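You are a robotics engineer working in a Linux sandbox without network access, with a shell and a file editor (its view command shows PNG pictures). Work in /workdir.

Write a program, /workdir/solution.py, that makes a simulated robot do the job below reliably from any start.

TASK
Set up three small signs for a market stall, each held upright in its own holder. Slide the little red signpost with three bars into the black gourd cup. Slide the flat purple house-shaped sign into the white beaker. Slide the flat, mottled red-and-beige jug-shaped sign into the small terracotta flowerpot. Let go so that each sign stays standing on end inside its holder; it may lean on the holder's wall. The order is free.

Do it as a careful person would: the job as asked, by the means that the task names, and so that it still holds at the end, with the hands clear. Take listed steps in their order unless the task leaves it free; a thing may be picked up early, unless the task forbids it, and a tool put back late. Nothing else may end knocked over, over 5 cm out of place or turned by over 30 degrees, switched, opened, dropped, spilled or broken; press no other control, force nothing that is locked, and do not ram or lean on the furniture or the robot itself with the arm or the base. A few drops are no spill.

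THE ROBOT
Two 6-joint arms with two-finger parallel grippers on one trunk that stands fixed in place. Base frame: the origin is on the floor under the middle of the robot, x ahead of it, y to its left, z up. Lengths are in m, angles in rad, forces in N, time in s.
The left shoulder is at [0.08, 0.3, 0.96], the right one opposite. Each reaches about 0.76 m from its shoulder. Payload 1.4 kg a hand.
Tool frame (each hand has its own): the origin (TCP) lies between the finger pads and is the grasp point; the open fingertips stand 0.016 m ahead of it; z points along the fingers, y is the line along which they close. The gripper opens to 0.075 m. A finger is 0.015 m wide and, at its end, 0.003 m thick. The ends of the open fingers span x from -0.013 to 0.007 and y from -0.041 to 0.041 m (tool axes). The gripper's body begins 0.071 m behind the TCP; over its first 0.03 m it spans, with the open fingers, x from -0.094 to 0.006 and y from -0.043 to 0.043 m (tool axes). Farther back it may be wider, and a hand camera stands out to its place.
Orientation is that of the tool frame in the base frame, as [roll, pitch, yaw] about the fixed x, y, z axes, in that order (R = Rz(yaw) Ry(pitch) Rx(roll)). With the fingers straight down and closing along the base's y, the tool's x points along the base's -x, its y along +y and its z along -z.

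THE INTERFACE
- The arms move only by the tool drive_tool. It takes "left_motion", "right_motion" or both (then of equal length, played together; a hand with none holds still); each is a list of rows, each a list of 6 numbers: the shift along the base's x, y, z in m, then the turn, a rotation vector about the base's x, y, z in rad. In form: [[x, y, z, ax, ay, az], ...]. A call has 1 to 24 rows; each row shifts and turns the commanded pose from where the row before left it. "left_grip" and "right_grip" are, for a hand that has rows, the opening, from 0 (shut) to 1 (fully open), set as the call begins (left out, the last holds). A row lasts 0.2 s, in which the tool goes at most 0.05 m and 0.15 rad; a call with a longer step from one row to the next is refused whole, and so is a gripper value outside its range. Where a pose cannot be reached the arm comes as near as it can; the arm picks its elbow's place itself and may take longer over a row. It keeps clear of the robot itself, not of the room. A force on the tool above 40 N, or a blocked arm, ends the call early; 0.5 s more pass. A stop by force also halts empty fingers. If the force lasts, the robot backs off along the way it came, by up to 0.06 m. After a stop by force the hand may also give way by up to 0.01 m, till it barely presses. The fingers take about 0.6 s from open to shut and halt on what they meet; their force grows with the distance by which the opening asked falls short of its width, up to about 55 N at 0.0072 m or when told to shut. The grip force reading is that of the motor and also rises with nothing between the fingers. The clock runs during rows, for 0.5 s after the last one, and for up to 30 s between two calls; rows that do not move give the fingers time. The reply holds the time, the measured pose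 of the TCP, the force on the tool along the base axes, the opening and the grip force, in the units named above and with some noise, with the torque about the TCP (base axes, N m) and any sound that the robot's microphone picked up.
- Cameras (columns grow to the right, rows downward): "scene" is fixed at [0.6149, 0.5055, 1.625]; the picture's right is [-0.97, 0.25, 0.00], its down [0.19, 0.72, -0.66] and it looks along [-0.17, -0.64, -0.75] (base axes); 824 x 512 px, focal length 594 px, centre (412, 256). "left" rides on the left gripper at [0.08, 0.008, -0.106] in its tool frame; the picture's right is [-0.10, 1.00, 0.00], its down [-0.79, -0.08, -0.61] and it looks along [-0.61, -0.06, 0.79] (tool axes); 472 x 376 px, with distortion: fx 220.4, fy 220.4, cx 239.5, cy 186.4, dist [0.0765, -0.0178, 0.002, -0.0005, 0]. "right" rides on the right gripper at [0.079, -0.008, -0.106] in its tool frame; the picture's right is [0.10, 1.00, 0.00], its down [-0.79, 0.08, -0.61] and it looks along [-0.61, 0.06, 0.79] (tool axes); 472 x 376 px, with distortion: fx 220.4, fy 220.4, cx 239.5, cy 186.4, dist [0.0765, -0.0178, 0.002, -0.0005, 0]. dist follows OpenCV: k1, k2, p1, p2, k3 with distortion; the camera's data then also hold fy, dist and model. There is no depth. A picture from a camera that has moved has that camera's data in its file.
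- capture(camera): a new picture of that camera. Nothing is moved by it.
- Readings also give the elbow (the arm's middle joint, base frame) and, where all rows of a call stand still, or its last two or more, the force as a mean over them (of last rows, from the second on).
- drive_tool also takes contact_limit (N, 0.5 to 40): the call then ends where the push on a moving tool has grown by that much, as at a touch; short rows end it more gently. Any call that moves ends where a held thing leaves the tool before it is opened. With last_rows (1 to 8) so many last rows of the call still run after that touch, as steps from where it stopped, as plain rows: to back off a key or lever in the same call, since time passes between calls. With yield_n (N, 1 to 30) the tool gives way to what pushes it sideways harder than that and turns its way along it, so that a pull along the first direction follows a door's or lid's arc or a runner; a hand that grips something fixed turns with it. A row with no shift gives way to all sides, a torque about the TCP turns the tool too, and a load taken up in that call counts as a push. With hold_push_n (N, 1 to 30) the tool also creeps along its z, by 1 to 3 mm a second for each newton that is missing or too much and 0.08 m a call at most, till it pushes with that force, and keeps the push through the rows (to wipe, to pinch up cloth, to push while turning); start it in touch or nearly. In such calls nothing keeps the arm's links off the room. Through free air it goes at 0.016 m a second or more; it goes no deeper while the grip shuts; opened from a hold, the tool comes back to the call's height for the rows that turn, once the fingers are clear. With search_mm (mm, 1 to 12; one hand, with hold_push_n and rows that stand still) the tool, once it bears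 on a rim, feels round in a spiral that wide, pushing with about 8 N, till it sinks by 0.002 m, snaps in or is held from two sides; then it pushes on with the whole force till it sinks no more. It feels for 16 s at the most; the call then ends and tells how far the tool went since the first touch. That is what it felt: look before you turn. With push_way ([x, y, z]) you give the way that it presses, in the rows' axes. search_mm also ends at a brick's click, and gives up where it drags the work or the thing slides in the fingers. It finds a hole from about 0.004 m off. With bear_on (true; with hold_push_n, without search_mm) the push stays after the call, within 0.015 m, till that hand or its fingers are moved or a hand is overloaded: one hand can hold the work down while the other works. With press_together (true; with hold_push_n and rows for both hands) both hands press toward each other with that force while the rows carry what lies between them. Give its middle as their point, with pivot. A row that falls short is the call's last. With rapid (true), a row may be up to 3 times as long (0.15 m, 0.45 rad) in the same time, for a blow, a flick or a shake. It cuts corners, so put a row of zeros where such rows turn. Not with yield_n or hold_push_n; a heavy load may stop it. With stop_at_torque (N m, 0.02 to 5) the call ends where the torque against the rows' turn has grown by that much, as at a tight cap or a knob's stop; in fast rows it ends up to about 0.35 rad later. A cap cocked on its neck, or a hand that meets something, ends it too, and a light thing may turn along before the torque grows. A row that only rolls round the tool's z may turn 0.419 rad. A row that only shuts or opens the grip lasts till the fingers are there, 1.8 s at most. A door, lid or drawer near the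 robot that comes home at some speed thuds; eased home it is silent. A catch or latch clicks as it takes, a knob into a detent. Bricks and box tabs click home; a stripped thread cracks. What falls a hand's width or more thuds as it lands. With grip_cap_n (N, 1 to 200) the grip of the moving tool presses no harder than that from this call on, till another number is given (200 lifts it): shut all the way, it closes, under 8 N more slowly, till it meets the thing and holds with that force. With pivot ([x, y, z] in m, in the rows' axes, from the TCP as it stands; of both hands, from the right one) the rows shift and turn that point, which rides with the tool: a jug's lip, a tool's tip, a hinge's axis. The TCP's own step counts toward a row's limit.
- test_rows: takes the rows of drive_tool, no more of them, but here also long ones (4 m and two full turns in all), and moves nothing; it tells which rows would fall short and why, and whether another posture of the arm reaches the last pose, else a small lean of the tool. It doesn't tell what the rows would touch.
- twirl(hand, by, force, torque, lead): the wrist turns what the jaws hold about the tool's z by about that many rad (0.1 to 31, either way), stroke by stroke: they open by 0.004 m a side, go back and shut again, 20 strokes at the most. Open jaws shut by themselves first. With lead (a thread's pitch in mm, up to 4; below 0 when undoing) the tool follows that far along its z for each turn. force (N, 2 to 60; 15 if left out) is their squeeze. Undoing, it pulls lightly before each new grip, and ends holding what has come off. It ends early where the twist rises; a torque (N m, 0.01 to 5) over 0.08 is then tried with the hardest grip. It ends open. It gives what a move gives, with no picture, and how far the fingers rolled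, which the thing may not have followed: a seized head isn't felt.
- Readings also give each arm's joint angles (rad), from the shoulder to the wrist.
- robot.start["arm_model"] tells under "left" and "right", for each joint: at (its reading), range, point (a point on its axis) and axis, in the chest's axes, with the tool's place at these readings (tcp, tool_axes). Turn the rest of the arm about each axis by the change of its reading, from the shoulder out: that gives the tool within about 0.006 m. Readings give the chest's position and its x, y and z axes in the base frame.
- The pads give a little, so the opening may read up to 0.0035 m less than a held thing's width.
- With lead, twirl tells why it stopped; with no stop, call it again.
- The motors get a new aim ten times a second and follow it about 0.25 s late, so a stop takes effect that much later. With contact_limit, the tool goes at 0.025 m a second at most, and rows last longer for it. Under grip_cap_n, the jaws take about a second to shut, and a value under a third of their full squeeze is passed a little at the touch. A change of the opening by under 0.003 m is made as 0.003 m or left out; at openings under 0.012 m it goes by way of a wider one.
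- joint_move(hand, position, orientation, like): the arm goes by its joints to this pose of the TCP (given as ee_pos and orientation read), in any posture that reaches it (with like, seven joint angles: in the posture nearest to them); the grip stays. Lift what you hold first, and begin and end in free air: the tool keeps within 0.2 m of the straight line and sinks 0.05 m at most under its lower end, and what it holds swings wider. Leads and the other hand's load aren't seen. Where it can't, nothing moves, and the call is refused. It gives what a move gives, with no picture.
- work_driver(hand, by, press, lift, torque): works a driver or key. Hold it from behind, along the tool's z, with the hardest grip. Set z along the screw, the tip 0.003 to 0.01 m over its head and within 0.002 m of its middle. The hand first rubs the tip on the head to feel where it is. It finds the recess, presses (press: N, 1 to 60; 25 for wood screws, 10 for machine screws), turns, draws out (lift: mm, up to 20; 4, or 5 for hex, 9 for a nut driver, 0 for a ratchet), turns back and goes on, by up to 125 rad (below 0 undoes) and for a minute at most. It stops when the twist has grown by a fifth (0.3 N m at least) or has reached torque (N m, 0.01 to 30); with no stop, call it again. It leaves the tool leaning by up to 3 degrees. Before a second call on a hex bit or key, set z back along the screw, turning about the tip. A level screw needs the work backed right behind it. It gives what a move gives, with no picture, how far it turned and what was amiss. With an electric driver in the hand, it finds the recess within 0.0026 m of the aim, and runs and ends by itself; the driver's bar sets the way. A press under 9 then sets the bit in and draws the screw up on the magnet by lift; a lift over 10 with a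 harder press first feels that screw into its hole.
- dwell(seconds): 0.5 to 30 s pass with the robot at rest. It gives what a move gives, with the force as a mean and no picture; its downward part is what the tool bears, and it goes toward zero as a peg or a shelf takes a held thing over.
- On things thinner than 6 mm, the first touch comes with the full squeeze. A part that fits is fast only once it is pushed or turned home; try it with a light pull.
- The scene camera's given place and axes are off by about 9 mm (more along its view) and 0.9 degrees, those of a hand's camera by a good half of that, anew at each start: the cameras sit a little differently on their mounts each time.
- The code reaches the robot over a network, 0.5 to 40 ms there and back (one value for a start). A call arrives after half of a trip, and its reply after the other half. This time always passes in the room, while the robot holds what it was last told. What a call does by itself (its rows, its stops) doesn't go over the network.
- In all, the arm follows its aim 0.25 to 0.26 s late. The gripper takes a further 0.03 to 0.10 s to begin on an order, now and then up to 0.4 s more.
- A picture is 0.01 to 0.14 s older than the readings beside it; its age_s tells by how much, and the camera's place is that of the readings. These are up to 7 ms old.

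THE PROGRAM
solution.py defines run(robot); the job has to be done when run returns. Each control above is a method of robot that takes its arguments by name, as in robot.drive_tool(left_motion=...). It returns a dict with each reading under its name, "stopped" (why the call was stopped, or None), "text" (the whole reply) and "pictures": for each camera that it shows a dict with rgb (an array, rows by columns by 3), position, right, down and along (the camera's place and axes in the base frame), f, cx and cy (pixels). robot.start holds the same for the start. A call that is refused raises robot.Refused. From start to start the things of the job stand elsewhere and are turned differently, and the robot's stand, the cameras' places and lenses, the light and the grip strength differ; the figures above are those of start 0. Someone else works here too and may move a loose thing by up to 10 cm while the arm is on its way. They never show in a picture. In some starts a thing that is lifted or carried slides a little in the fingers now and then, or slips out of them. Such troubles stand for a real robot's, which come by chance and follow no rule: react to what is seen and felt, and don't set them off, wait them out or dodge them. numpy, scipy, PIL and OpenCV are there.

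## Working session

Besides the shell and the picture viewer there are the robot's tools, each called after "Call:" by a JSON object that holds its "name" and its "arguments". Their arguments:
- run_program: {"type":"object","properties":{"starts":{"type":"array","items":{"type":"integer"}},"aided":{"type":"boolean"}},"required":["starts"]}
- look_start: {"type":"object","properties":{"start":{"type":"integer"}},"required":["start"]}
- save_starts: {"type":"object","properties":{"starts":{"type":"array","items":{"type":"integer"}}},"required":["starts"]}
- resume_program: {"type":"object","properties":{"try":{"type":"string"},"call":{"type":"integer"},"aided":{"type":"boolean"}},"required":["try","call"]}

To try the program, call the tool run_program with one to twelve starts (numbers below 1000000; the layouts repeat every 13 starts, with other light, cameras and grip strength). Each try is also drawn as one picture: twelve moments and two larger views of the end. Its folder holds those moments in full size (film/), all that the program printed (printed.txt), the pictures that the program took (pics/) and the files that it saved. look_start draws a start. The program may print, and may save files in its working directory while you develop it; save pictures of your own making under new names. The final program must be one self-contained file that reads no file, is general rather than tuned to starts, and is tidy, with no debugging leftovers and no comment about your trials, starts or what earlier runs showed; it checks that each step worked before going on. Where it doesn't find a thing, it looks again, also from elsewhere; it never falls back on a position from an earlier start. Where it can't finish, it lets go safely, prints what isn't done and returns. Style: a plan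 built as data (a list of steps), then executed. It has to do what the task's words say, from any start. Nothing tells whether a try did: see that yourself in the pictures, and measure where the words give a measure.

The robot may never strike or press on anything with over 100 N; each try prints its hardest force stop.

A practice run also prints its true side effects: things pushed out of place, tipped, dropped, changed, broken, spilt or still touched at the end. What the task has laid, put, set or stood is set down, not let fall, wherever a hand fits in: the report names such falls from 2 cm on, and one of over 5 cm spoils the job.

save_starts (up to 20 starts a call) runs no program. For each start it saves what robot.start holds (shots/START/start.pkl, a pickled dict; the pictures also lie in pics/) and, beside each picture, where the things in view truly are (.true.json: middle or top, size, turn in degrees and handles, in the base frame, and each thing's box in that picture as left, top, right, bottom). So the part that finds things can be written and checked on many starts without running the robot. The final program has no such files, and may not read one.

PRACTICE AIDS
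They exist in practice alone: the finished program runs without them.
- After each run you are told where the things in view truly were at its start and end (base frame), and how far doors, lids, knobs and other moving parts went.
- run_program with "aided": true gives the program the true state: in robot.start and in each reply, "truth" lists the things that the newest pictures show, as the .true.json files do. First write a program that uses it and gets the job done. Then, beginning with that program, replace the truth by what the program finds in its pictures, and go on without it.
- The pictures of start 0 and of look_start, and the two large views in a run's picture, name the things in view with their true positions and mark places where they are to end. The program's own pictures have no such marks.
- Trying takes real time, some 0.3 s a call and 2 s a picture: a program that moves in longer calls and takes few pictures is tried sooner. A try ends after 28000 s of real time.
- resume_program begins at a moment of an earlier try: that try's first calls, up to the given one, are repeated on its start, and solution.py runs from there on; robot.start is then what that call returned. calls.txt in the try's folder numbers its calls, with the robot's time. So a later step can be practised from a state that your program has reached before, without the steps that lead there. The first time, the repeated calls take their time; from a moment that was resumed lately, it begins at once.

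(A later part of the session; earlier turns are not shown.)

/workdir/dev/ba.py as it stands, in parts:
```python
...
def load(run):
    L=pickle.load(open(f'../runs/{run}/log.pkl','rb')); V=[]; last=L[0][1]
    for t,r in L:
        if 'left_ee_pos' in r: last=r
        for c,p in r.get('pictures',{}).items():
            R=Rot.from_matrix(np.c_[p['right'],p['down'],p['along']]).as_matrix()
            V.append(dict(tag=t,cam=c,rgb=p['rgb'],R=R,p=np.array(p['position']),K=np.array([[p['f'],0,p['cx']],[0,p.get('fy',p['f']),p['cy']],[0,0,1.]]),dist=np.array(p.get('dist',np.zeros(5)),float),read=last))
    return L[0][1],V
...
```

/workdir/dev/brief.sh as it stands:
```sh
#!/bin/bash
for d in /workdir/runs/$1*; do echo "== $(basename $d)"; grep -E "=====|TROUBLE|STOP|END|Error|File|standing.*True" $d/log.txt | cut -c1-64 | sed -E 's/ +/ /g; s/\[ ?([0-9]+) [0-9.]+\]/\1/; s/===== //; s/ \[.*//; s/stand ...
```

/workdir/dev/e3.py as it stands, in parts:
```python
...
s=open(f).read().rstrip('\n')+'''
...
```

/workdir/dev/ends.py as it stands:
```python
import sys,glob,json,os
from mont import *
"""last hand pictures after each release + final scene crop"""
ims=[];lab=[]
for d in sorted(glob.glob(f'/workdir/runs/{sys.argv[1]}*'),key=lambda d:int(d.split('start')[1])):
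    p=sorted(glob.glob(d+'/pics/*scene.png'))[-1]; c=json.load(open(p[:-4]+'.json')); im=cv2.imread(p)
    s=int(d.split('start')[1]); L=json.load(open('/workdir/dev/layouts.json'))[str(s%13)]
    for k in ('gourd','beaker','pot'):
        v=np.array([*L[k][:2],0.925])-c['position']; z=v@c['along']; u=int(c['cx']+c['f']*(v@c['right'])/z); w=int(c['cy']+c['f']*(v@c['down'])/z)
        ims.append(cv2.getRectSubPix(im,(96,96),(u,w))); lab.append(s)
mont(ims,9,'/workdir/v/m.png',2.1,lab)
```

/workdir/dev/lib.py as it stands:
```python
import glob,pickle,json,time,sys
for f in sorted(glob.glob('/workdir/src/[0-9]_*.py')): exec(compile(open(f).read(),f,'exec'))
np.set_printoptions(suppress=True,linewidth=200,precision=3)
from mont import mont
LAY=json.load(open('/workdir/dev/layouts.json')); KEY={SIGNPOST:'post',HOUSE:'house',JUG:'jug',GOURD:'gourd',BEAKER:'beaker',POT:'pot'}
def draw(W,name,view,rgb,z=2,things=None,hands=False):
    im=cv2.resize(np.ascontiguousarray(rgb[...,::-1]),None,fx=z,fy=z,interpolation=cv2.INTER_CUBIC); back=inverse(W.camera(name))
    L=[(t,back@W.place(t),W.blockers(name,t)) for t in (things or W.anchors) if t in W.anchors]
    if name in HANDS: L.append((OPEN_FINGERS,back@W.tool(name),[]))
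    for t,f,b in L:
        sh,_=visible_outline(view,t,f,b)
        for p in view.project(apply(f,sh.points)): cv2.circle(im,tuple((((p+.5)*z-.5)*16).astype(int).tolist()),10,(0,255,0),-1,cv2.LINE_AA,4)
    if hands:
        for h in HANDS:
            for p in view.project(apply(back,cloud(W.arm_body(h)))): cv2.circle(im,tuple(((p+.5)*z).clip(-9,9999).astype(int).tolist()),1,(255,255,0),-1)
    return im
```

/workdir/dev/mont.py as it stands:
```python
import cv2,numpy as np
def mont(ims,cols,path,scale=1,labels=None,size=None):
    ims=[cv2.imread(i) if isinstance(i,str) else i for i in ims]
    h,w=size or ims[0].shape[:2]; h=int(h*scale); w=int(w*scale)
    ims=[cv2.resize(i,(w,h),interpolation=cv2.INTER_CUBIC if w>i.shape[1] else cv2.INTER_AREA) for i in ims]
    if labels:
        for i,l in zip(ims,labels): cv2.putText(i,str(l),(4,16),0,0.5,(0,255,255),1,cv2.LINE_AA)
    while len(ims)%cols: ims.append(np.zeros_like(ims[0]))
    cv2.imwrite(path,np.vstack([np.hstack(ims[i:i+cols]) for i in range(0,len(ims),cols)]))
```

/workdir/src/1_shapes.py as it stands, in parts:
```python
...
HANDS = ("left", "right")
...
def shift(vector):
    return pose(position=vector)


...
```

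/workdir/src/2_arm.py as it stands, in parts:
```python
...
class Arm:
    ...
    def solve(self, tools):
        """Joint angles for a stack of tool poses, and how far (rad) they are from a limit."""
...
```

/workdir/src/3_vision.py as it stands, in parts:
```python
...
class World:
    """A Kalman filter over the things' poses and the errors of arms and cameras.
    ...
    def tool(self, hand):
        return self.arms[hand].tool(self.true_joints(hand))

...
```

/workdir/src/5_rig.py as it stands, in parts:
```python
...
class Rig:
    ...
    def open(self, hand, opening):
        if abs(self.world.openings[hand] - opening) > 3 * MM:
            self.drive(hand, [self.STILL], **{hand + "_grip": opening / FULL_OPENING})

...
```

Call:
{"name": "run_program", "arguments": {"starts": [51,60,62,65,73,75,81,84,86,88,91,101], "aided": false}}

```text
start 51: the program ran to its end; ended at 364 s after 234 calls; force stops 0; side effects: none; picture: runs/015_start51/film.png
truly, at the start (base frame, m): signpost magnet middle [0.39, -0.1, 0.863], turned 0.0 degrees; mate gourd top [0.509, -0.134, 0.864], turned -93.0 degrees; house magnet middle [0.39, -0.227, 0.863], turned 0.0 degrees; jug magnet middle [0.39, 0.032, 0.863], turned 0.0 degrees; wine-stained beaker middle [0.515, -0.313, 0.9], turned 87.0 degrees; wine cork middle [0.603, 0.191, 0.885], turned 79.0 degrees; cap tin middle [0.628, 0.34, 0.868], turned -90.0 degrees; wine cork middle [0.604, 0.139, 0.885], turned 68.0 degrees; mate gourd middle [0.509, -0.134, 0.904], turned -93.0 degrees; wine cork middle [0.652, 0.189, 0.885], turned -55.0 degrees; cork tray middle [0.628, 0.14, 0.87], turned -90.0 degrees; seedling pot middle [0.499, 0.033, 0.9], turned 152.0 degrees; wine cork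 middle [0.604, 0.09, 0.885], turned -10.0 degrees; walnut middle [0.601, -0.29, 0.879], turned -65.0 degrees; open sauce bottle middle [0.608, 0.5, 0.985], turned -13.0 degrees; walnut middle [0.603, -0.34, 0.879], turned 174.0 degrees
truly, at the end (base frame, m): signpost magnet middle [0.51, -0.134, 0.909], turned 14.0 degrees; mate gourd top [0.509, -0.134, 0.864], turned -93.0 degrees; house magnet middle [0.516, -0.314, 0.906], turned -1.0 degrees; stained cup top [0.515, -0.313, 0.864], turned 87.0 degrees; jug magnet middle [0.499, 0.032, 0.926], turned -60.0 degrees; small pot top [0.5, 0.032, 0.865], turned 153.0 degrees; wine-stained beaker middle [0.515, -0.313, 0.9], turned 87.0 degrees; mate gourd middle [0.509, -0.134, 0.904], turned -93.0 degrees; walnut middle [0.603, -0.34, 0.879], turned 174.0 degrees; walnut middle [0.601, -0.29, 0.879], turned -65.0 degrees; crown cap middle [0.605, 0.34, 0.867], turned 162.0 degrees; crown cap middle [0.603, 0.291, 0.867], turned 113.0 degrees; open sauce bottle middle [0.608, 0.5, 0.985], turned -13.0 degrees; crown cap middle [0.604, 0.388, 0.867], turned -125.0 degrees; walnut middle [0.602, -0.24, 0.879], turned 122.0 degrees; wine cork middle [0.603, 0.191, 0.885], turned 79.0 degrees
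Planning again: cannot see the purple house sign.

start 60: the program ran to its end; ended at 372 s after 244 calls; force stops 0; side effects: none; picture: runs/015_start60/film.png
truly, at the start (base frame, m): signpost magnet middle [0.54, 0.0, 0.863], turned 0.0 degrees; mate gourd top [0.646, 0.022, 0.864], turned 13.0 degrees; house magnet middle [0.54, -0.127, 0.863], turned 0.0 degrees; stained cup top [0.639, -0.138, 0.864], turned -106.0 degrees; jug magnet middle [0.54, 0.132, 0.863], turned 0.0 degrees; small pot top [0.63, 0.271, 0.865], turned -20.0 degrees; seedling pot middle [0.63, 0.271, 0.9], turned -20.0 degrees; wine-stained beaker middle [0.639, -0.138, 0.9], turned -106.0 degrees; wine cork middle [0.753, 0.291, 0.885], turned 79.0 degrees; wine cork middle [0.754, 0.239, 0.885], turned 68.0 degrees; walnut middle [0.751, -0.19, 0.879], turned -65.0 degrees; crown cap middle [0.753, 0.391, 0.867], turned 113.0 degrees; mate gourd middle [0.646, 0.022, 0.904], turned 13.0 degrees; wine cork middle [0.754, 0.19, 0.885], turned -10.0 degrees; crown cap middle [0.755, 0.44, 0.867], turned 162.0 degrees; walnut middle [0.752, -0.14, 0.879], turned 122.0 degrees
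truly, at the end (base frame, m): signpost magnet middle [0.648, 0.022, 0.909], turned -28.0 degrees; mate gourd top [0.646, 0.022, 0.864], turned 13.0 degrees; house magnet middle [0.64, -0.137, 0.907], turned 2.0 degrees; stained cup top [0.639, -0.138, 0.864], turned -106.0 degrees; jug magnet middle [0.63, 0.27, 0.926], turned 150.0 degrees; small pot top [0.632, 0.27, 0.865], turned -20.0 degrees; seedling pot middle [0.632, 0.27, 0.9], turned -20.0 degrees; wine-stained beaker middle [0.639, -0.138, 0.9], turned -106.0 degrees
Planning again: the terracotta flowerpot has moved.

start 62: the program ran to its end; ended at 364 s after 245 calls; force stops 0; side effects: none; picture: runs/015_start62/film.png
truly, at the start (base frame, m): signpost magnet middle [0.54, -0.15, 0.863], turned 0.0 degrees; house magnet middle [0.54, -0.277, 0.863], turned 0.0 degrees; stained cup top [0.648, -0.342, 0.864], turned -110.0 degrees; jug magnet middle [0.54, -0.018, 0.863], turned 0.0 degrees; small pot top [0.595, 0.078, 0.865], turned 179.0 degrees; wine-stained beaker middle [0.648, -0.342, 0.9], turned -110.0 degrees; mate gourd middle [0.637, -0.149, 0.904], turned -66.0 degrees; seedling pot middle [0.595, 0.078, 0.9], turned 179.0 degrees; walnut middle [0.752, -0.29, 0.879], turned 122.0 degrees; crown cap middle [0.755, 0.29, 0.867], turned 162.0 degrees; crown cap middle [0.754, 0.338, 0.867], turned -125.0 degrees; crown cap middle [0.753, 0.241, 0.867], turned 113.0 degrees; walnut dish middle [0.778, -0.34, 0.869], turned -90.0 degrees; cap tin middle [0.778, 0.29, 0.868], turned -90.0 degrees; wine cork middle [0.753, 0.141, 0.885], turned 79.0 degrees; open sauce bottle middle [0.758, 0.45, 0.985], turned -13.0 degrees
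truly, at the end (base frame, m): signpost magnet middle [0.642, -0.152, 0.909], turned 19.0 degrees; mate gourd top [0.64, -0.148, 0.864], turned -66.0 degrees; house magnet middle [0.647, -0.342, 0.906], turned 0.0 degrees; stained cup top [0.648, -0.342, 0.864], turned -110.0 degrees; jug magnet middle [0.593, 0.078, 0.92], turned -1.0 degrees; small pot top [0.594, 0.078, 0.865], turned 179.0 degrees; wine-stained beaker middle [0.648, -0.342, 0.9], turned -110.0 degrees; mate gourd middle [0.64, -0.148, 0.904], turned -66.0 degrees; seedling pot middle [0.594, 0.078, 0.9], turned 179.0 degrees

start 65: the program ran to its end; ended at 473 s after 307 calls; force stops 0; side effects: none; picture: runs/015_start65/film.png
truly, at the start (base frame, m): signpost magnet middle [0.54, -0.05, 0.863], turned 0.0 degrees; mate gourd top [0.635, -0.032, 0.864], turned 12.0 degrees; house magnet middle [0.54, -0.177, 0.863], turned 0.0 degrees; jug magnet middle [0.54, 0.082, 0.863], turned 0.0 degrees; wine-stained beaker middle [0.592, -0.29, 0.9], turned -12.0 degrees; seedling pot middle [0.643, 0.146, 0.9], turned -99.0 degrees; walnut middle [0.753, -0.29, 0.879], turned 174.0 degrees; mate gourd middle [0.635, -0.032, 0.904], turned 12.0 degrees; walnut middle [0.751, -0.24, 0.879], turned -65.0 degrees; wine cork middle [0.753, 0.241, 0.885], turned 79.0 degrees; walnut middle [0.752, -0.19, 0.879], turned 122.0 degrees; wine cork middle [0.754, 0.189, 0.885], turned 68.0 degrees; walnut dish middle [0.778, -0.24, 0.869], turned -90.0 degrees; wine cork middle [0.754, 0.14, 0.885], turned -10.0 degrees; cork tray middle [0.778, 0.19, 0.87], turned -90.0 degrees; walnut middle [0.803, -0.291, 0.879], turned -47.0 degrees
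truly, at the end (base frame, m): signpost magnet middle [0.634, -0.031, 0.909], turned 31.0 degrees; mate gourd top [0.635, -0.032, 0.864], turned 12.0 degrees; house magnet middle [0.593, -0.289, 0.906], turned 0.0 degrees; stained cup top [0.592, -0.29, 0.864], turned -12.0 degrees; jug magnet middle [0.643, 0.145, 0.925], turned 149.0 degrees; small pot top [0.644, 0.146, 0.865], turned -99.0 degrees; wine-stained beaker middle [0.592, -0.29, 0.9], turned -12.0 degrees; seedling pot middle [0.644, 0.146, 0.9], turned -99.0 degrees
truly, parts that move: citrus press ram slides from 0 (shut) to 75 (open) mm: -0 at the start, -0 to -0 on the way, -0 at the end
Planning again: the left arm cannot reach there.

start 73: the program ran to its end; ended at 411 s after 279 calls; force stops 0; side effects: none; picture: runs/015_start73/film.png
truly, at the start (base frame, m): signpost magnet middle [0.54, 0.0, 0.863], turned 0.0 degrees; mate gourd top [0.646, 0.022, 0.864], turned 13.0 degrees; house magnet middle [0.54, -0.127, 0.863], turned 0.0 degrees; jug magnet middle [0.54, 0.132, 0.863], turned 0.0 degrees; small pot top [0.63, 0.271, 0.865], turned -20.0 degrees; seedling pot middle [0.63, 0.271, 0.9], turned -20.0 degrees; wine-stained beaker middle [0.639, -0.138, 0.9], turned -106.0 degrees; walnut middle [0.753, -0.24, 0.879], turned 174.0 degrees; wine cork middle [0.753, 0.291, 0.885], turned 79.0 degrees; wine cork middle [0.754, 0.239, 0.885], turned 68.0 degrees; walnut middle [0.751, -0.19, 0.879], turned -65.0 degrees; mate gourd middle [0.646, 0.022, 0.904], turned 13.0 degrees; wine cork middle [0.754, 0.19, 0.885], turned -10.0 degrees; walnut middle [0.752, -0.14, 0.879], turned 122.0 degrees; cork tray middle [0.778, 0.24, 0.87], turned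 -90.0 degrees; walnut dish middle [0.778, -0.19, 0.869], turned -90.0 degrees
truly, at the end (base frame, m): signpost magnet middle [0.646, 0.02, 0.909], turned -29.0 degrees; mate gourd top [0.646, 0.022, 0.864], turned 13.0 degrees; house magnet middle [0.639, -0.136, 0.907], turned 3.0 degrees; stained cup top [0.64, -0.138, 0.864], turned -106.0 degrees; jug magnet middle [0.631, 0.27, 0.926], turned 151.0 degrees; small pot top [0.632, 0.27, 0.865], turned -20.0 degrees; seedling pot middle [0.632, 0.27, 0.9], turned -20.0 degrees; wine-stained beaker middle [0.64, -0.138, 0.9], turned -106.0 degrees
Planning again: the right arm was stopped: stopped in row 4 (right hand): the held thing left the tool; the commanded pose is now the measured one.
Planning again: no room to lower the purple house sign as it is held.

start 75: the program ran to its end; ended at 382 s after 243 calls; force stops 0; side effects: none; picture: runs/015_start75/film.png
truly, at the start (base frame, m): signpost magnet middle [0.54, -0.15, 0.863], turned 0.0 degrees; house magnet middle [0.54, -0.277, 0.863], turned 0.0 degrees; stained cup top [0.648, -0.342, 0.864], turned -110.0 degrees; jug magnet middle [0.54, -0.018, 0.863], turned 0.0 degrees; small pot top [0.595, 0.078, 0.865], turned 179.0 degrees; wine-stained beaker middle [0.648, -0.342, 0.9], turned -110.0 degrees; mate gourd middle [0.637, -0.149, 0.904], turned -66.0 degrees; seedling pot middle [0.595, 0.078, 0.9], turned 179.0 degrees; walnut middle [0.752, -0.29, 0.879], turned 122.0 degrees; walnut middle [0.751, -0.34, 0.879], turned -65.0 degrees; crown cap middle [0.755, 0.29, 0.867], turned 162.0 degrees; crown cap middle [0.754, 0.338, 0.867], turned -125.0 degrees; crown cap middle [0.753, 0.241, 0.867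], turned 113.0 degrees; walnut dish middle [0.778, -0.34, 0.869], turned -90.0 degrees; cap tin middle [0.778, 0.29, 0.868], turned -90.0 degrees; wine cork middle [0.753, 0.141, 0.885], turned 79.0 degrees
truly, at the end (base frame, m): signpost magnet middle [0.644, -0.152, 0.909], turned 20.0 degrees; mate gourd top [0.642, -0.148, 0.864], turned -66.0 degrees; house magnet middle [0.648, -0.342, 0.907], turned 3.0 degrees; stained cup top [0.648, -0.342, 0.864], turned -110.0 degrees; jug magnet middle [0.592, 0.078, 0.92], turned -1.0 degrees; small pot top [0.592, 0.078, 0.865], turned 179.0 degrees; wine-stained beaker middle [0.648, -0.342, 0.9], turned -110.0 degrees; mate gourd middle [0.642, -0.148, 0.904], turned -66.0 degrees; seedling pot middle [0.592, 0.078, 0.9], turned 179.0 degrees

start 81: the program ran to its end; ended at 344 s after 238 calls; force stops 0; side effects: none; picture: runs/015_start81/film.png
truly, at the start (base frame, m): signpost magnet middle [0.49, 0.0, 0.863], turned 0.0 degrees; house magnet middle [0.49, -0.127, 0.863], turned 0.0 degrees; stained cup top [0.59, -0.105, 0.864], turned -22.0 degrees; jug magnet middle [0.49, 0.132, 0.863], turned 0.0 degrees; small pot top [0.516, 0.255, 0.865], turned 162.0 degrees; seedling pot middle [0.516, 0.255, 0.9], turned 162.0 degrees; wine-stained beaker middle [0.59, -0.105, 0.9], turned -22.0 degrees; walnut middle [0.703, -0.24, 0.879], turned 174.0 degrees; walnut middle [0.701, -0.19, 0.879], turned -65.0 degrees; walnut middle [0.702, -0.14, 0.879], turned 122.0 degrees; walnut dish middle [0.728, -0.19, 0.869], turned -90.0 degrees; mate gourd middle [0.615, 0.135, 0.904], turned 83.0 degrees; hard rusk middle [0.701, -0.48, 0.876], turned -90.0 degrees; walnut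 middle [0.753, -0.241, 0.879], turned -47.0 degrees; walnut middle [0.754, -0.189, 0.879], turned 25.0 degrees; hard rusk middle [0.701, -0.541, 0.876], turned -90.0 degrees
truly, at the end (base frame, m): signpost magnet middle [0.617, 0.134, 0.909], turned -1.0 degrees; mate gourd top [0.615, 0.135, 0.864], turned 83.0 degrees; house magnet middle [0.59, -0.106, 0.907], turned 15.0 degrees; stained cup top [0.59, -0.105, 0.864], turned -22.0 degrees; jug magnet middle [0.517, 0.254, 0.926], turned -31.0 degrees; small pot top [0.518, 0.255, 0.865], turned 162.0 degrees; seedling pot middle [0.518, 0.255, 0.9], turned 162.0 degrees; mate gourd middle [0.615, 0.135, 0.904], turned 83.0 degrees; wine-stained beaker middle [0.59, -0.105, 0.9], turned -22.0 degrees; wine cork middle [0.703, 0.291, 0.885], turned 79.0 degrees; wine cork middle [0.704, 0.239, 0.885], turned 68.0 degrees; crown cap middle [0.703, 0.391, 0.867], turned 113.0 degrees; walnut middle [0.703, -0.24, 0.879], turned 174.0 degrees

start 84: the program ran to its end; ended at 339 s after 237 calls; force stops 0; side effects: none; picture: runs/015_start84/film.png
truly, at the start (base frame, m): signpost magnet middle [0.49, 0.0, 0.863], turned 0.0 degrees; mate gourd top [0.589, 0.056, 0.864], turned 22.0 degrees; house magnet middle [0.49, -0.127, 0.863], turned 0.0 degrees; stained cup top [0.605, -0.119, 0.864], turned 126.0 degrees; jug magnet middle [0.49, 0.132, 0.863], turned 0.0 degrees; seedling pot middle [0.605, 0.274, 0.9], turned 116.0 degrees; wine-stained beaker middle [0.605, -0.119, 0.9], turned 126.0 degrees; wine cork middle [0.703, 0.291, 0.885], turned 79.0 degrees; mate gourd middle [0.589, 0.056, 0.904], turned 22.0 degrees; walnut middle [0.703, -0.24, 0.879], turned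 174.0 degrees; wine cork middle [0.704, 0.239, 0.885], turned 68.0 degrees; walnut middle [0.701, -0.19, 0.879], turned -65.0 degrees; wine cork middle [0.704, 0.19, 0.885], turned -10.0 degrees; cork tray middle [0.728, 0.24, 0.87], turned -90.0 degrees; walnut middle [0.702, -0.14, 0.879], turned 122.0 degrees; walnut dish middle [0.728, -0.19, 0.869], turned -90.0 degrees
truly, at the end (base frame, m): signpost magnet middle [0.588, 0.055, 0.909], turned -15.0 degrees; mate gourd top [0.589, 0.056, 0.864], turned 22.0 degrees; house magnet middle [0.605, -0.12, 0.906], turned 15.0 degrees; stained cup top [0.605, -0.119, 0.864], turned 126.0 degrees; jug magnet middle [0.605, 0.274, 0.926], turned -1.0 degrees; small pot top [0.605, 0.274, 0.865], turned 116.0 degrees; seedling pot middle [0.605, 0.274, 0.9], turned 116.0 degrees; wine-stained beaker middle [0.605, -0.119, 0.9], turned 126.0 degrees; mate gourd middle [0.589, 0.056, 0.904], turned 22.0 degrees; wine cork middle [0.703, 0.291, 0.885], turned 79.0 degrees; walnut middle [0.703, -0.24, 0.879], turned 174.0 degrees; wine cork middle [0.704, 0.239, 0.885], turned 68.0 degrees

start 86: the program ran to its end; ended at 519 s after 341 calls; force stops 0; side effects: none; picture: runs/015_start86/film.png
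truly, at the start (base frame, m): signpost magnet middle [0.54, 0.0, 0.863], turned 0.0 degrees; mate gourd top [0.646, 0.022, 0.864], turned 13.0 degrees; house magnet middle [0.54, -0.127, 0.863], turned 0.0 degrees; jug magnet middle [0.54, 0.132, 0.863], turned 0.0 degrees; small pot top [0.63, 0.271, 0.865], turned -20.0 degrees; seedling pot middle [0.63, 0.271, 0.9], turned -20.0 degrees; wine-stained beaker middle [0.639, -0.138, 0.9], turned -106.0 degrees; walnut middle [0.753, -0.24, 0.879], turned 174.0 degrees; wine cork middle [0.753, 0.291, 0.885], turned 79.0 degrees; wine cork middle [0.754, 0.239, 0.885], turned 68.0 degrees; walnut middle [0.751, -0.19, 0.879], turned -65.0 degrees; wine cork middle [0.754, 0.19, 0.885], turned -10.0 degrees; mate gourd middle [0.646, 0.022, 0.904], turned 13.0 degrees; walnut middle [0.752, -0.14, 0.879], turned 122.0 degrees; cork tray middle [0.778, 0.24, 0.87], turned -90.0 degrees; walnut dish middle [0.778, -0.19, 0.869], turned -90.0 degrees
truly, at the end (base frame, m): signpost magnet middle [0.645, 0.022, 0.909], turned -29.0 degrees; mate gourd top [0.646, 0.022, 0.864], turned 13.0 degrees; house magnet middle [0.639, -0.139, 0.907], turned 1.0 degrees; stained cup top [0.639, -0.138, 0.864], turned -106.0 degrees; jug magnet middle [0.633, 0.27, 0.926], turned 150.0 degrees; small pot top [0.632, 0.269, 0.865], turned -19.0 degrees; seedling pot middle [0.632, 0.269, 0.9], turned -19.0 degrees; wine-stained beaker middle [0.639, -0.138, 0.9], turned -106.0 degrees
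Planning again: the left arm cannot reach there.
Planning again: cannot see the red signpost.
Planning again: the purple house sign has moved.

start 88: the program ran to its end; ended at 370 s after 239 calls; force stops 0; side effects: none; picture: runs/015_start88/film.png
truly, at the start (base frame, m): signpost magnet middle [0.54, -0.15, 0.863], turned 0.0 degrees; house magnet middle [0.54, -0.277, 0.863], turned 0.0 degrees; jug magnet middle [0.54, -0.018, 0.863], turned 0.0 degrees; small pot top [0.595, 0.078, 0.865], turned 179.0 degrees; wine-stained beaker middle [0.648, -0.342, 0.9], turned -110.0 degrees; mate gourd middle [0.637, -0.149, 0.904], turned -66.0 degrees; seedling pot middle [0.595, 0.078, 0.9], turned 179.0 degrees; walnut middle [0.752, -0.29, 0.879], turned 122.0 degrees; crown cap middle [0.755, 0.29, 0.867], turned 162.0 degrees; crown cap middle [0.754, 0.338, 0.867], turned -125.0 degrees; crown cap middle [0.753, 0.241, 0.867], turned 113.0 degrees; cap tin middle [0.778, 0.29, 0.868], turned -90.0 degrees; walnut dish middle [0.778, -0.34, 0.869], turned -90.0 degrees; wine cork middle [0.753, 0.141, 0.885], turned 79.0 degrees; open sauce bottle middle [0.758, 0.45, 0.985], turned -13.0 degrees; orange half middle [0.774, -0.167, 0.88], turned -10.0 degrees
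truly, at the end (base frame, m): signpost magnet middle [0.641, -0.147, 0.909], turned 15.0 degrees; mate gourd top [0.64, -0.148, 0.864], turned -67.0 degrees; house magnet middle [0.648, -0.342, 0.907], turned 0.0 degrees; stained cup top [0.648, -0.342, 0.864], turned -110.0 degrees; jug magnet middle [0.595, 0.077, 0.92], turned -1.0 degrees; small pot top [0.595, 0.078, 0.865], turned 179.0 degrees; wine-stained beaker middle [0.648, -0.342, 0.9], turned -110.0 degrees; mate gourd middle [0.64, -0.148, 0.904], turned -67.0 degrees; seedling pot middle [0.595, 0.078, 0.9], turned 179.0 degrees
truly, parts that move: nutcracker ram slides from 0 (shut) to 50 (open) mm: -0 at the start, -0 to -0 on the way, -0 at the end

start 91: the program ran to its end; ended at 470 s after 298 calls; force stops 0; side effects: none; picture: runs/015_start91/film.png
truly, at the start (base frame, m): signpost magnet middle [0.54, -0.05, 0.863], turned 0.0 degrees; mate gourd top [0.635, -0.032, 0.864], turned 12.0 degrees; house magnet middle [0.54, -0.177, 0.863], turned 0.0 degrees; jug magnet middle [0.54, 0.082, 0.863], turned 0.0 degrees; wine-stained beaker middle [0.592, -0.29, 0.9], turned -12.0 degrees; seedling pot middle [0.643, 0.146, 0.9], turned -99.0 degrees; walnut middle [0.753, -0.29, 0.879], turned 174.0 degrees; crown cap middle [0.753, 0.341, 0.867], turned 113.0 degrees; walnut middle [0.751, -0.24, 0.879], turned -65.0 degrees; wine cork middle [0.753, 0.241, 0.885], turned 79.0 degrees; mate gourd middle [0.635, -0.032, 0.904], turned 12.0 degrees; crown cap middle [0.755, 0.39, 0.867], turned 162.0 degrees; walnut middle [0.752, -0.19, 0.879], turned 122.0 degrees; wine cork middle [0.754, 0.189, 0.885], turned 68.0 degrees; crown cap middle [0.754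, 0.438, 0.867], turned -125.0 degrees; walnut dish middle [0.778, -0.24, 0.869], turned -90.0 degrees
truly, at the end (base frame, m): signpost magnet middle [0.633, -0.031, 0.909], turned -149.0 degrees; mate gourd top [0.634, -0.031, 0.864], turned 14.0 degrees; house magnet middle [0.592, -0.288, 0.906], turned -179.0 degrees; stained cup top [0.592, -0.29, 0.864], turned -12.0 degrees; jug magnet middle [0.644, 0.145, 0.925], turned 149.0 degrees; small pot top [0.645, 0.145, 0.865], turned -99.0 degrees; wine-stained beaker middle [0.592, -0.29, 0.9], turned -12.0 degrees; seedling pot middle [0.645, 0.145, 0.9], turned -99.0 degrees
Planning again: the left arm cannot reach there.
Planning again: the left arm was stopped: stopped in row 24 (left hand): the held thing left the tool; the commanded pose is now the measured one.

start 101: the program ran to its end; ended at 367 s after 235 calls; force stops 0; side effects: none; picture: runs/015_start101/film.png
truly, at the start (base frame, m): signpost magnet middle [0.54, -0.15, 0.863], turned 0.0 degrees; house magnet middle [0.54, -0.277, 0.863], turned 0.0 degrees; jug magnet middle [0.54, -0.018, 0.863], turned 0.0 degrees; small pot top [0.595, 0.078, 0.865], turned 179.0 degrees; wine-stained beaker middle [0.648, -0.342, 0.9], turned -110.0 degrees; mate gourd middle [0.637, -0.149, 0.904], turned -66.0 degrees; seedling pot middle [0.595, 0.078, 0.9], turned 179.0 degrees; walnut middle [0.752, -0.29, 0.879], turned 122.0 degrees; walnut middle [0.751, -0.34, 0.879], turned -65.0 degrees; walnut middle [0.753, -0.39, 0.879], turned 174.0 degrees; cap tin middle [0.778, 0.29, 0.868], turned -90.0 degrees; walnut dish middle [0.778, -0.34, 0.869], turned -90.0 degrees; wine cork middle [0.753, 0.141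, 0.885], turned 79.0 degrees; open sauce bottle middle [0.758, 0.45, 0.985], turned -13.0 degrees; orange half middle [0.774, -0.167, 0.88], turned -10.0 degrees; walnut middle [0.804, -0.29, 0.879], turned -48.0 degrees
truly, at the end (base frame, m): signpost magnet middle [0.641, -0.149, 0.909], turned 8.0 degrees; mate gourd top [0.638, -0.149, 0.864], turned -66.0 degrees; house magnet middle [0.648, -0.34, 0.906], turned 1.0 degrees; stained cup top [0.648, -0.342, 0.864], turned -110.0 degrees; jug magnet middle [0.595, 0.078, 0.92], turned -1.0 degrees; small pot top [0.595, 0.078, 0.865], turned 179.0 degrees; wine-stained beaker middle [0.648, -0.342, 0.9], turned -110.0 degrees; mate gourd middle [0.638, -0.149, 0.904], turned -66.0 degrees; seedling pot middle [0.595, 0.078, 0.9], turned 179.0 degrees
```

```bash
cd /workdir; dev/brief.sh 015; python3 dev/ends.py 015
```

```text
== 015_start101
13 pick jug right;28 pass jug left;45 insert jug left yaw0;71 OK;71 pick house right;85 pass house left;101 pass house right;119 insert house right yaw0;148 OK;148 pick post right;165 pass post left;184 pass post right;203 insert post right yaw0;231 OK;235 END 914 s real;
== 015_start51
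7 !! the white beaker has moved;13 pick jug right;27 pass jug left;43 insert jug left yaw300;70 OK;70 pick post left;89 pass post right;109 insert post right yaw15;137 OK;137 pick house right;143 !! cannot see the purple house sign;145 !! the purple house sign has moved;145 pick house right;159 pass house left;177 pass house right;200 insert house right yaw0;229 OK;234 END 883 s real;
== 015_start60
0 !! the left arm cannot reach there;4 pick post right;20 pass post left;28 !! the terracotta flowerpot has moved;33 pass post left;47 insert post left yaw330;78 OK;78 pick jug left;95 pass jug right;111 pass jug left;128 insert jug left yaw150;161 OK;161 pick house right;176 pass house left;196 pass house right;212 insert house right yaw0;240 OK;244 END 947 s real;
== 015_start62
7 !! the jug sign has moved;10 !! the white beaker has moved;13 pick jug right;28 pass jug left;46 insert jug left yaw0;75 OK;75 pick house right;90 pass house left;109 pass house right;126 insert house right yaw0;155 OK;155 pick post right;171 pass post left;189 pass post right;210 insert post right yaw15;241 OK;245 END 887 s real;
== 015_start65
13 pick post right;29 pass post left;46 insert post left yaw330;48 !! the left arm cannot reach there;51 lay post left;76 pick post left;93 pass post right;113 insert post right yaw210;142 OK;142 pick house right;158 pass house left;179 pass house right;197 insert house right yaw0;227 OK;227 pick jug left;241 pass jug right;255 pass jug left;277 insert jug left yaw150;303 OK;307 END 1153 s real;
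== 015_start73
7 !! the black gourd cup has moved;13 pick post right;27 STOP clock: 51.3;27 !! the right arm was stopped: stopped in row 4 ;31 pick post right;46 pass post left;64 insert post left yaw330;98 OK;98 pick jug left;117 pass jug right;138 pass jug left;155 insert jug left yaw150;188 OK;188 pick house right;203 pass house left;222 pass house right;240 insert house right yaw0;248 !! no room to lower the purple house sign as it;251 insert house right yaw0;275 OK;279 END 976 s real;
== 015_start75
7 !! the terracotta flowerpot has moved;13 pick jug right;28 pass jug left;45 insert jug left yaw0;74 OK;74 pick house right;90 pass house left;106 pass house right;123 insert house right yaw0;154 OK;154 pick post right;172 pass post left;191 pass post right;210 insert post right yaw15;239 OK;243 END 948 s real;
== 015_start81
7 !! the black gourd cup has moved;13 pick post right;28 pass post left;46 insert post left yaw0;76 OK;76 pick jug left;91 pass jug right;109 pass jug left;128 insert jug left yaw330;157 OK;157 pick house right;171 pass house left;185 pass house right;206 insert house right yaw15;234 OK;238 END 832 s real;
== 015_start84
13 pick post right;29 pass post left;48 insert post left yaw345;74 OK;74 pick jug left;91 pass jug right;107 pass jug left;126 insert jug left yaw0;154 OK;154 pick house right;170 pass house left;186 pass house right;205 insert house right yaw15;233 OK;237 END 843 s real;
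== 015_start86
7 !! the black gourd cup has moved;13 pick jug left;30 pass jug right;50 pass jug left;70 insert jug left yaw150;105 OK;105 pick post left;125 pass post right;142 pass post left;161 insert post left yaw150;163 !! the left arm cannot reach there;166 pass post right;184 pass post left;196 !! cannot see the red signpost;201 pass post left;220 insert post left yaw330;250 OK;250 pick house right;255 !! the purple house sign has moved;258 pick house right;272 pass house left;291 pass house right;307 insert house right yaw0;337 OK;341 END 1321 s real;
== 015_start88
13 pick jug right;27 pass jug left;47 insert jug left yaw0;73 OK;73 pick house right;88 pass house left;104 pass house right;120 insert house right yaw0;151 OK;151 pick post right;169 pass post left;186 pass post right;204 insert post right yaw15;235 OK;239 END 913 s real;
== 015_start91
13 pick post right;29 pass post left;45 insert post left yaw330;47 !! the left arm cannot reach there;50 lay post left;51 STOP clock: 92.0;51 !! the left arm was stopped: stopped in row 24 ;55 pick house right;69 pass house left;86 pass house right;103 insert house right yaw180;131 OK;131 pick jug left;145 pass jug right;161 pass jug left;178 insert jug left yaw150;209 OK;213 drag post left dir[ 6.4 0.7 -7.7] cam-0.6 way;230 pick post left;247 pass post right;265 insert post right yaw210;294 OK;298 END 1190 s real;
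```

View /workdir/v/m.png

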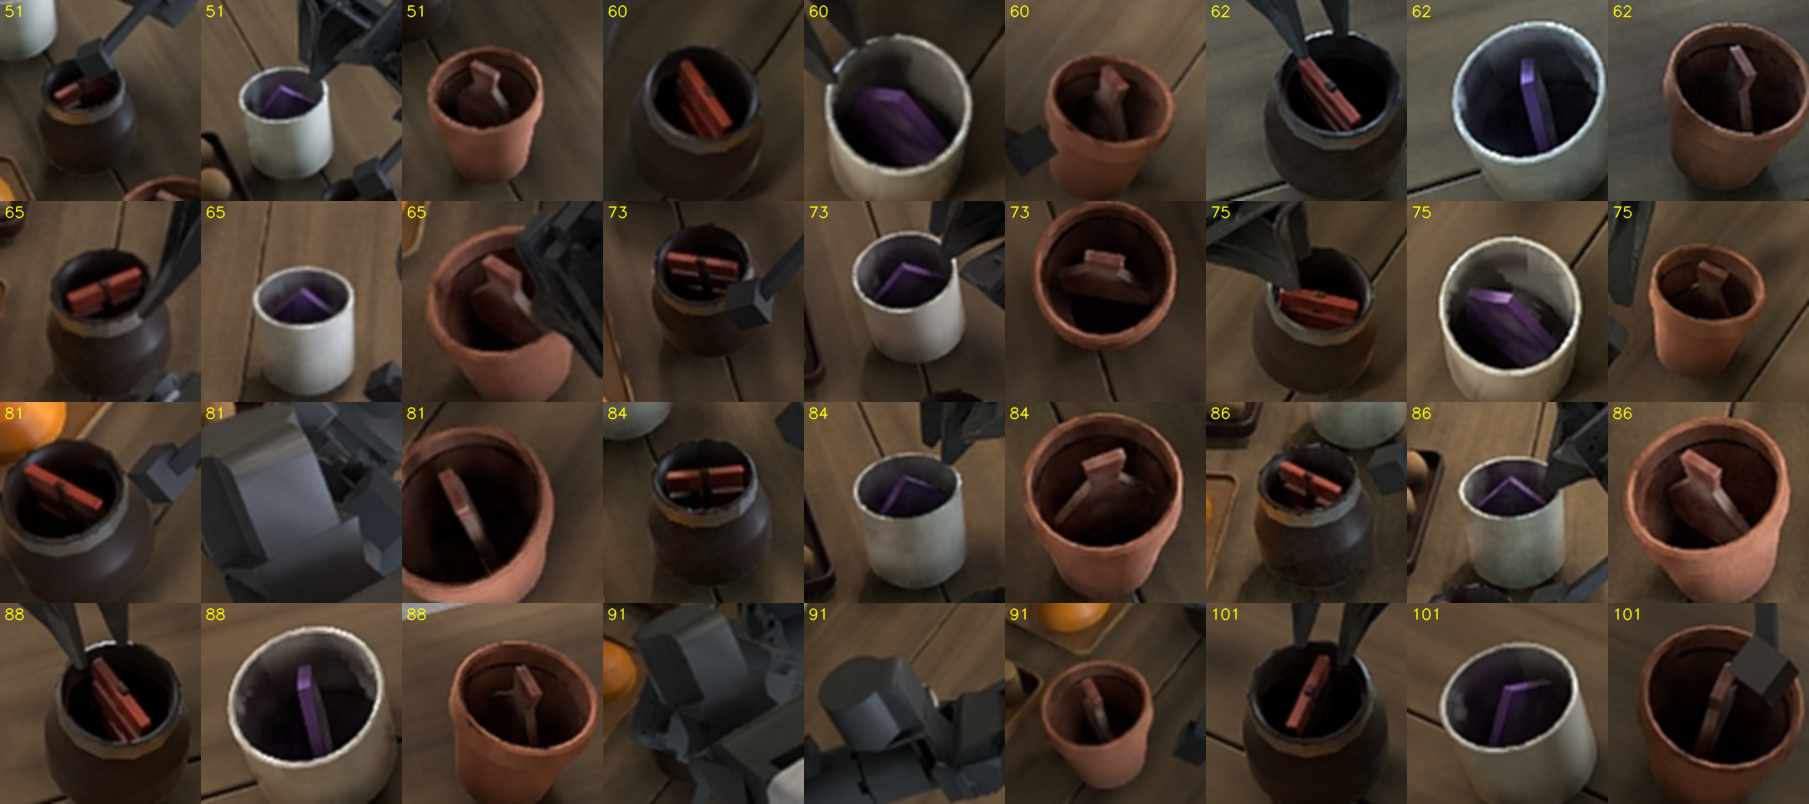

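```bash
cd /workdir; sed -n '1,/\[  4/p' runs/015_start60/log.txt | cut -c1-200 | head -14; echo; sed -n '/\[ 29/,/\[ 55/p' runs/015_start91/log.txt | grep -v "glide" | cut -c1-250
```

```text
[  0   0.0] search scene gourd True [650.5  16.2]
[  0   0.0] search scene beaker True [ 643.1 -145.9]
[  0   0.0] search scene pot True [637.2 260.9]
[  0   0.0] search scene post True [545.4  -8.2]
[  0   0.0] search scene house True [ 539.8 -134.1]
[  0   0.0] search scene jug True [541. 127.]
[  0   0.0] TROUBLE the left arm cannot reach there
[  1   5.7] glide r [ 0.4 -0.3  0.5] [ 0.  -0.2 -0. ] F [-0.5, -0.1, -2.5]
[  1   5.7] path left 1 to [ 31.  33. 108.]
[  2   8.3] path right 1 to [ 31. -33. 108.]
[  4  10.5] look l:fin 8.2/0.6 e0.97 p1.00 | r:fin 7.4/0.3 e0.85 p1.00 | s:beaker 16.4/0.2 e0.98 p0.54 | s:house 5.2/1.1 e0.99 p0.95 | s:gourd 8.8/1.1 e0.90 p0.92 | s:post 3.0/0.2 e0.94 p0.92 v13 | s:

[ 29  50.5] look r:post 2.1/1.0 e0.84 p0.88 v7 | r:gourd 3.2/0.4 e0.94 p0.81
[ 29  50.5] ===== pass post left [ 2.9 85.9  0. ] a-26 at[ 55.8  -3.8 103.7]
[ 29  50.5] path right 2 to [ 55.   -5.1 104.5]
[ 32  59.8] path left 1 to [ 54.8   2.9 106. ]
[ 35  64.4] look r:post 1.9/0.8 e0.80 p0.90 v11 | r:gourd 1.3/0.4 e0.97 p0.78 | r:jug 3.2/0.7 e0.79 p0.82 | r:pot 6.6/1.0 e0.89 p0.92 | l:post 3.9/2.7 e0.93 p0.48 v6 | l:pot 6.4/1.6 e1.00 p1.00 | l:gourd 5.6/1.5 e0.86 p0.81
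[ 38  67.9] look l:post 0.3/1.5 e0.84 p0.46 v6 | l:gourd 4.8/1.4 e0.87 p0.76
[ 40  69.5] look l:post 0.3/0.7 e0.76 p0.42 v4 | l:gourd 2.9/1.4 e0.83 p0.79
[ 41  72.7] pinch left 6.3 49.4 F [-3.8, 1.5, -0.8]
[ 41  72.7] grasp post left tcp in sign [ 3.9 85.1  0. ]
[ 45  75.2] look r:post 1.7/0.4 e0.78 p0.93 v12 | r:gourd 1.6/0.1 e0.92 p1.00 | r:jug 3.0/1.4 e0.81 p0.82 | r:pot 5.0/2.0 e0.92 p0.92 | l:post 1.7/2.6 e0.78 p0.53 v7 | l:gourd 2.3/1.0 e0.82 p0.78
[ 45  75.2] ===== insert post left yaw330
[ 45  75.2] path right 1 to [ 31. -33. 108.]
[ 47  79.7] look s:post 6.7/2.4 e0.83 p0.81 v3 | s:pot 3.7/0.6 e0.89 p0.89 | s:house 9.6/1.0 e0.99 p0.96 | s:beaker 19.7/0.4 e0.96 p0.80
[ 47  79.7] TROUBLE the left arm cannot reach there
[ 48  81.7] pinch left 5.9 48.3 F [-2.9, 1.7, 0.6]
[ 50  82.6] look s:post 2.4/1.3 e0.87 p0.90 v6 | s:pot 3.4/0.6 e0.87 p0.90 | s:house 6.4/0.8 e1.00 p0.96 | s:beaker 19.3/0.4 e0.96 p0.80
[ 50  82.6] PLAN lay post left
[ 50  82.6] ===== lay post left
[ 50  82.6] path left 2 to [54.5 33.4 93.8]
[ 51  92.0] STOP clock: 92.0
left_ee_pos: [0.6068, 0.3631, 1.0467]
left_orientation: [-1.917, 0.345, -1.993]
left_wrist_force: [-0.6, -0.9, 0.0]
left_torque: [0.01, 0.01, 0.0]
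left_gripper_width: 0.0
left_finger_force: 3.4
left_joint angles: [-0.344, 0.41, 0.0, 1.635, -0.077, 0.965, 0.97]
left_elbow: [0.1781, 0.3421, 1.2021]
right_ee_pos: [0.3095, -0.3274, 1.0769]
right_orientation: [3.11, 0.518, -2.951]
right_wri
[ 51  92.0] TROUBLE the left arm was stopped: stopped in row 24 (left hand): the held thing left the tool; the commanded pose is now the measured one
[ 52  93.7] pinch left 0.0 3.6 F [-0.9, -0.4, -0.2]
[ 53  94.6] path left 1 to [ 31.  33. 108.]
[ 55  98.6] look s:beaker 19.2/0.3 e0.96 p0.80 | s:pot 3.9/0.6 e0.87 p0.90 | s:house 5.4/0.8 e1.00 p0.96 | s:jug 1.2/1.0 e1.00 p0.87 | s:pot 8.3/1.0 e0.92 p0.90 | s:gourd 14.3/1.5 e0.96 p0.86 | s:house 7.0/0.8 e1.00 p0.96 | s:beaker 18.9/0.4 e0.96 p0
```

```bash
cd /workdir/dev; cat rp.py; cat > q1.py <<'E'
from lib import *
for d in sorted(glob.glob('/workdir/runs/01[45]*/rec.pkl')):
    st=pickle.load(open(d,'rb'))[0][1]; W=World(st); o=[]
    for h in HANDS:
        t=W.tool(h); j,s=W.arms[h].solve(np.array([t,shift((-.03,0,.13))@t])); o.append(f'{t[:3,3].round(2)} {s.round(2)}')
    print(d.split('/')[3],*o)
E
python3 q1.py
```

```text
"""replay a recorded try through the current perception"""
from lib import *
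import re
NAME={v:k for k,v in KEY.items()}
TN = {SIGNPOST: 'signpost magnet', HOUSE: 'house magnet', JUG: 'jug magnet', GOURD: 'mate gourd', BEAKER: 'wine-stained beaker', POT: 'seedling pot'}
class Fake:
    def __init__(s,rec): s.start=rec[0][1]; s.q=[]
    def capture(s,camera): return s.q.pop(0)
def replay(run,on_look=None,upto=10**9):
    rec=pickle.load(open(f'/workdir/runs/{run}/rec.pkl','rb')); fake=Fake(rec); R=Stall(fake); W=R.world; i=0; step=None; first=True
    R.run=run; R.last_kind=None; R.truth=None; R.pics={}
    for line in open(f'/workdir/runs/{run}/log.txt'):
        m=re.match(r'\[ *(\d+) +[\d.]+\] +(\S+)(.*)',line)
        if not m: continue
        n,kind,rest=int(m[1]),m[2],m[3].split()
        if n>upto: break
        while i<n:
            i+=1; k,kw,out=rec[i]
            if k=='capture': fake.q.append(out); R.truth=out.get('truth'); R.pics.update(out['pictures'])
            else:
                W.read(out)
                for h in HANDS:
                    if W.held_by(h) and (kw.get(h+'_grip',0)>0 or (h+'_grip' in kw and W.openings[h]<2*MM)):
                        if R.last_kind=='insert' and kw[h+'_grip']>0: R.left_to_do.remove(W.held_by(h))
                        W.forget(W.held_by(h))
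        R.n=n
        if kind=='=====': step=(rest[0],NAME[rest[1]],rest[2],rest[3:]); R.last_kind=rest[0]
        elif kind=='TROUBLE': step=None if 'viewpoint' not in line else step
        elif kind=='grasp':
            if NAME[rest[0]] in W.anchors: W.grasp(NAME[rest[0]],rest[1],Z if step[0]=='pass' else 0*Y)
        elif kind=='look':
            names=[next(iter(o['pictures'])) for o in fake.q]; focus=[]
            if step and names!=['scene']: focus=[t for t in ([JOBS[step[1]],step[1]] if step[0]=='insert' else [step[1]]) if t in W.anchors]
            R.step=step; R.names=names; R.focus=focus
            try:
                if focus: R.see(focus,*names)
                else: R.look(*names)
                R.trouble=None
            except Trouble as t: R.trouble=str(t)
            fake.q.clear()
            if not step:
                for nm in names:
                    if nm in HANDS: W.track(nm,R.views[nm],OPEN_FINGERS)
                    else:
                        for t in R.wanted():
                            if t in W.anchors and not W.carrier[t] and W.track(nm,R.views[nm],t) is False: W.forget(t)
                    R.search(nm)
            if on_look: on_look(R)
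    return R
def true(R,t):
    T=R.truth; T=T['things'] if isinstance(T,dict) else T
    return next((x for x in T or [] if x['name']==TN[t] and 'centre' in x),None)
014_start40 [0.31 0.3  0.88] [0.37 0.09] [ 0.31 -0.3   0.88] [0.37 0.09]
014_start41 [0.4  0.3  0.89] [0.48 0.02] [ 0.4  -0.3   0.89] [0.49 0.03]
014_start42 [0.31 0.3  0.89] [0.38 0.08] [ 0.4  -0.3   0.89] [0.49 0.03]
014_start43 [0.4  0.3  0.89] [0.5  0.03] [ 0.31 -0.3   0.88] [0.38 0.09]
014_start44 [0.31 0.3  0.89] [0.38 0.08] [ 0.39 -0.3   0.88] [0.48 0.02]
014_start45 [0.4  0.3  0.89] [0.49 0.02] [ 0.4  -0.3   0.89] [0.49 0.03]
014_start46 [0.4  0.3  0.89] [0.48 0.02] [ 0.4  -0.3   0.89] [0.49 0.03]
014_start47 [0.39 0.3  0.89] [ 0.45 -0.01] [ 0.4  -0.3   0.88] [0.49 0.03]
014_start48 [0.4  0.3  0.88] [0.49 0.03] [ 0.31 -0.3   0.88] [0.37 0.09]
014_start49 [0.4  0.3  0.89] [0.49 0.03] [ 0.4  -0.3   0.88] [0.5  0.04]
014_start50 [0.4  0.3  0.89] [0.49 0.03] [ 0.4  -0.3   0.89] [0.49 0.03]
014_start52 [0.4  0.3  0.89] [0.49 0.03] [ 0.4  -0.3   0.88] [0.49 0.03]
015_start101 [0.4  0.3  0.89] [0.49 0.02] [ 0.4  -0.3   0.88] [0.5  0.04]
015_start51 [0.4  0.3  0.89] [0.5  0.03] [ 0.31 -0.3   0.88] [0.37 0.09]
015_start60 [0.39 0.3  0.89] [ 0.44 -0.02] [ 0.4  -0.3   0.88] [0.49 0.03]
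015_start62 [0.4  0.3  0.89] [0.48 0.02] [ 0.4  -0.3   0.88] [0.5  0.03]
015_start65 [0.4  0.3  0.89] [0.49 0.03] [ 0.4  -0.3   0.88] [0.49 0.03]
015_start73 [0.39 0.3  0.89] [ 0.45 -0.02] [ 0.4  -0.3   0.88] [0.49 0.03]
015_start75 [0.4  0.3  0.88] [0.49 0.03] [ 0.4  -0.3   0.88] [0.5  0.04]
015_start81 [0.31 0.3  0.89] [0.38 0.08] [ 0.4  -0.3   0.89] [0.49 0.03]
015_start84 [0.4  0.3  0.89] [0.49 0.03] [ 0.4  -0.3   0.89] [0.49 0.03]
015_start86 [0.39 0.3  0.89] [ 0.46 -0.  ] [ 0.4  -0.3   0.88] [0.5  0.03]
015_start88 [0.4  0.3  0.89] [0.49 0.02] [ 0.4  -0.3   0.88] [0.5  0.03]
015_start91 [0.4  0.3  0.88] [0.49 0.03] [ 0.4  -0.3   0.88] [0.49 0.03]
```

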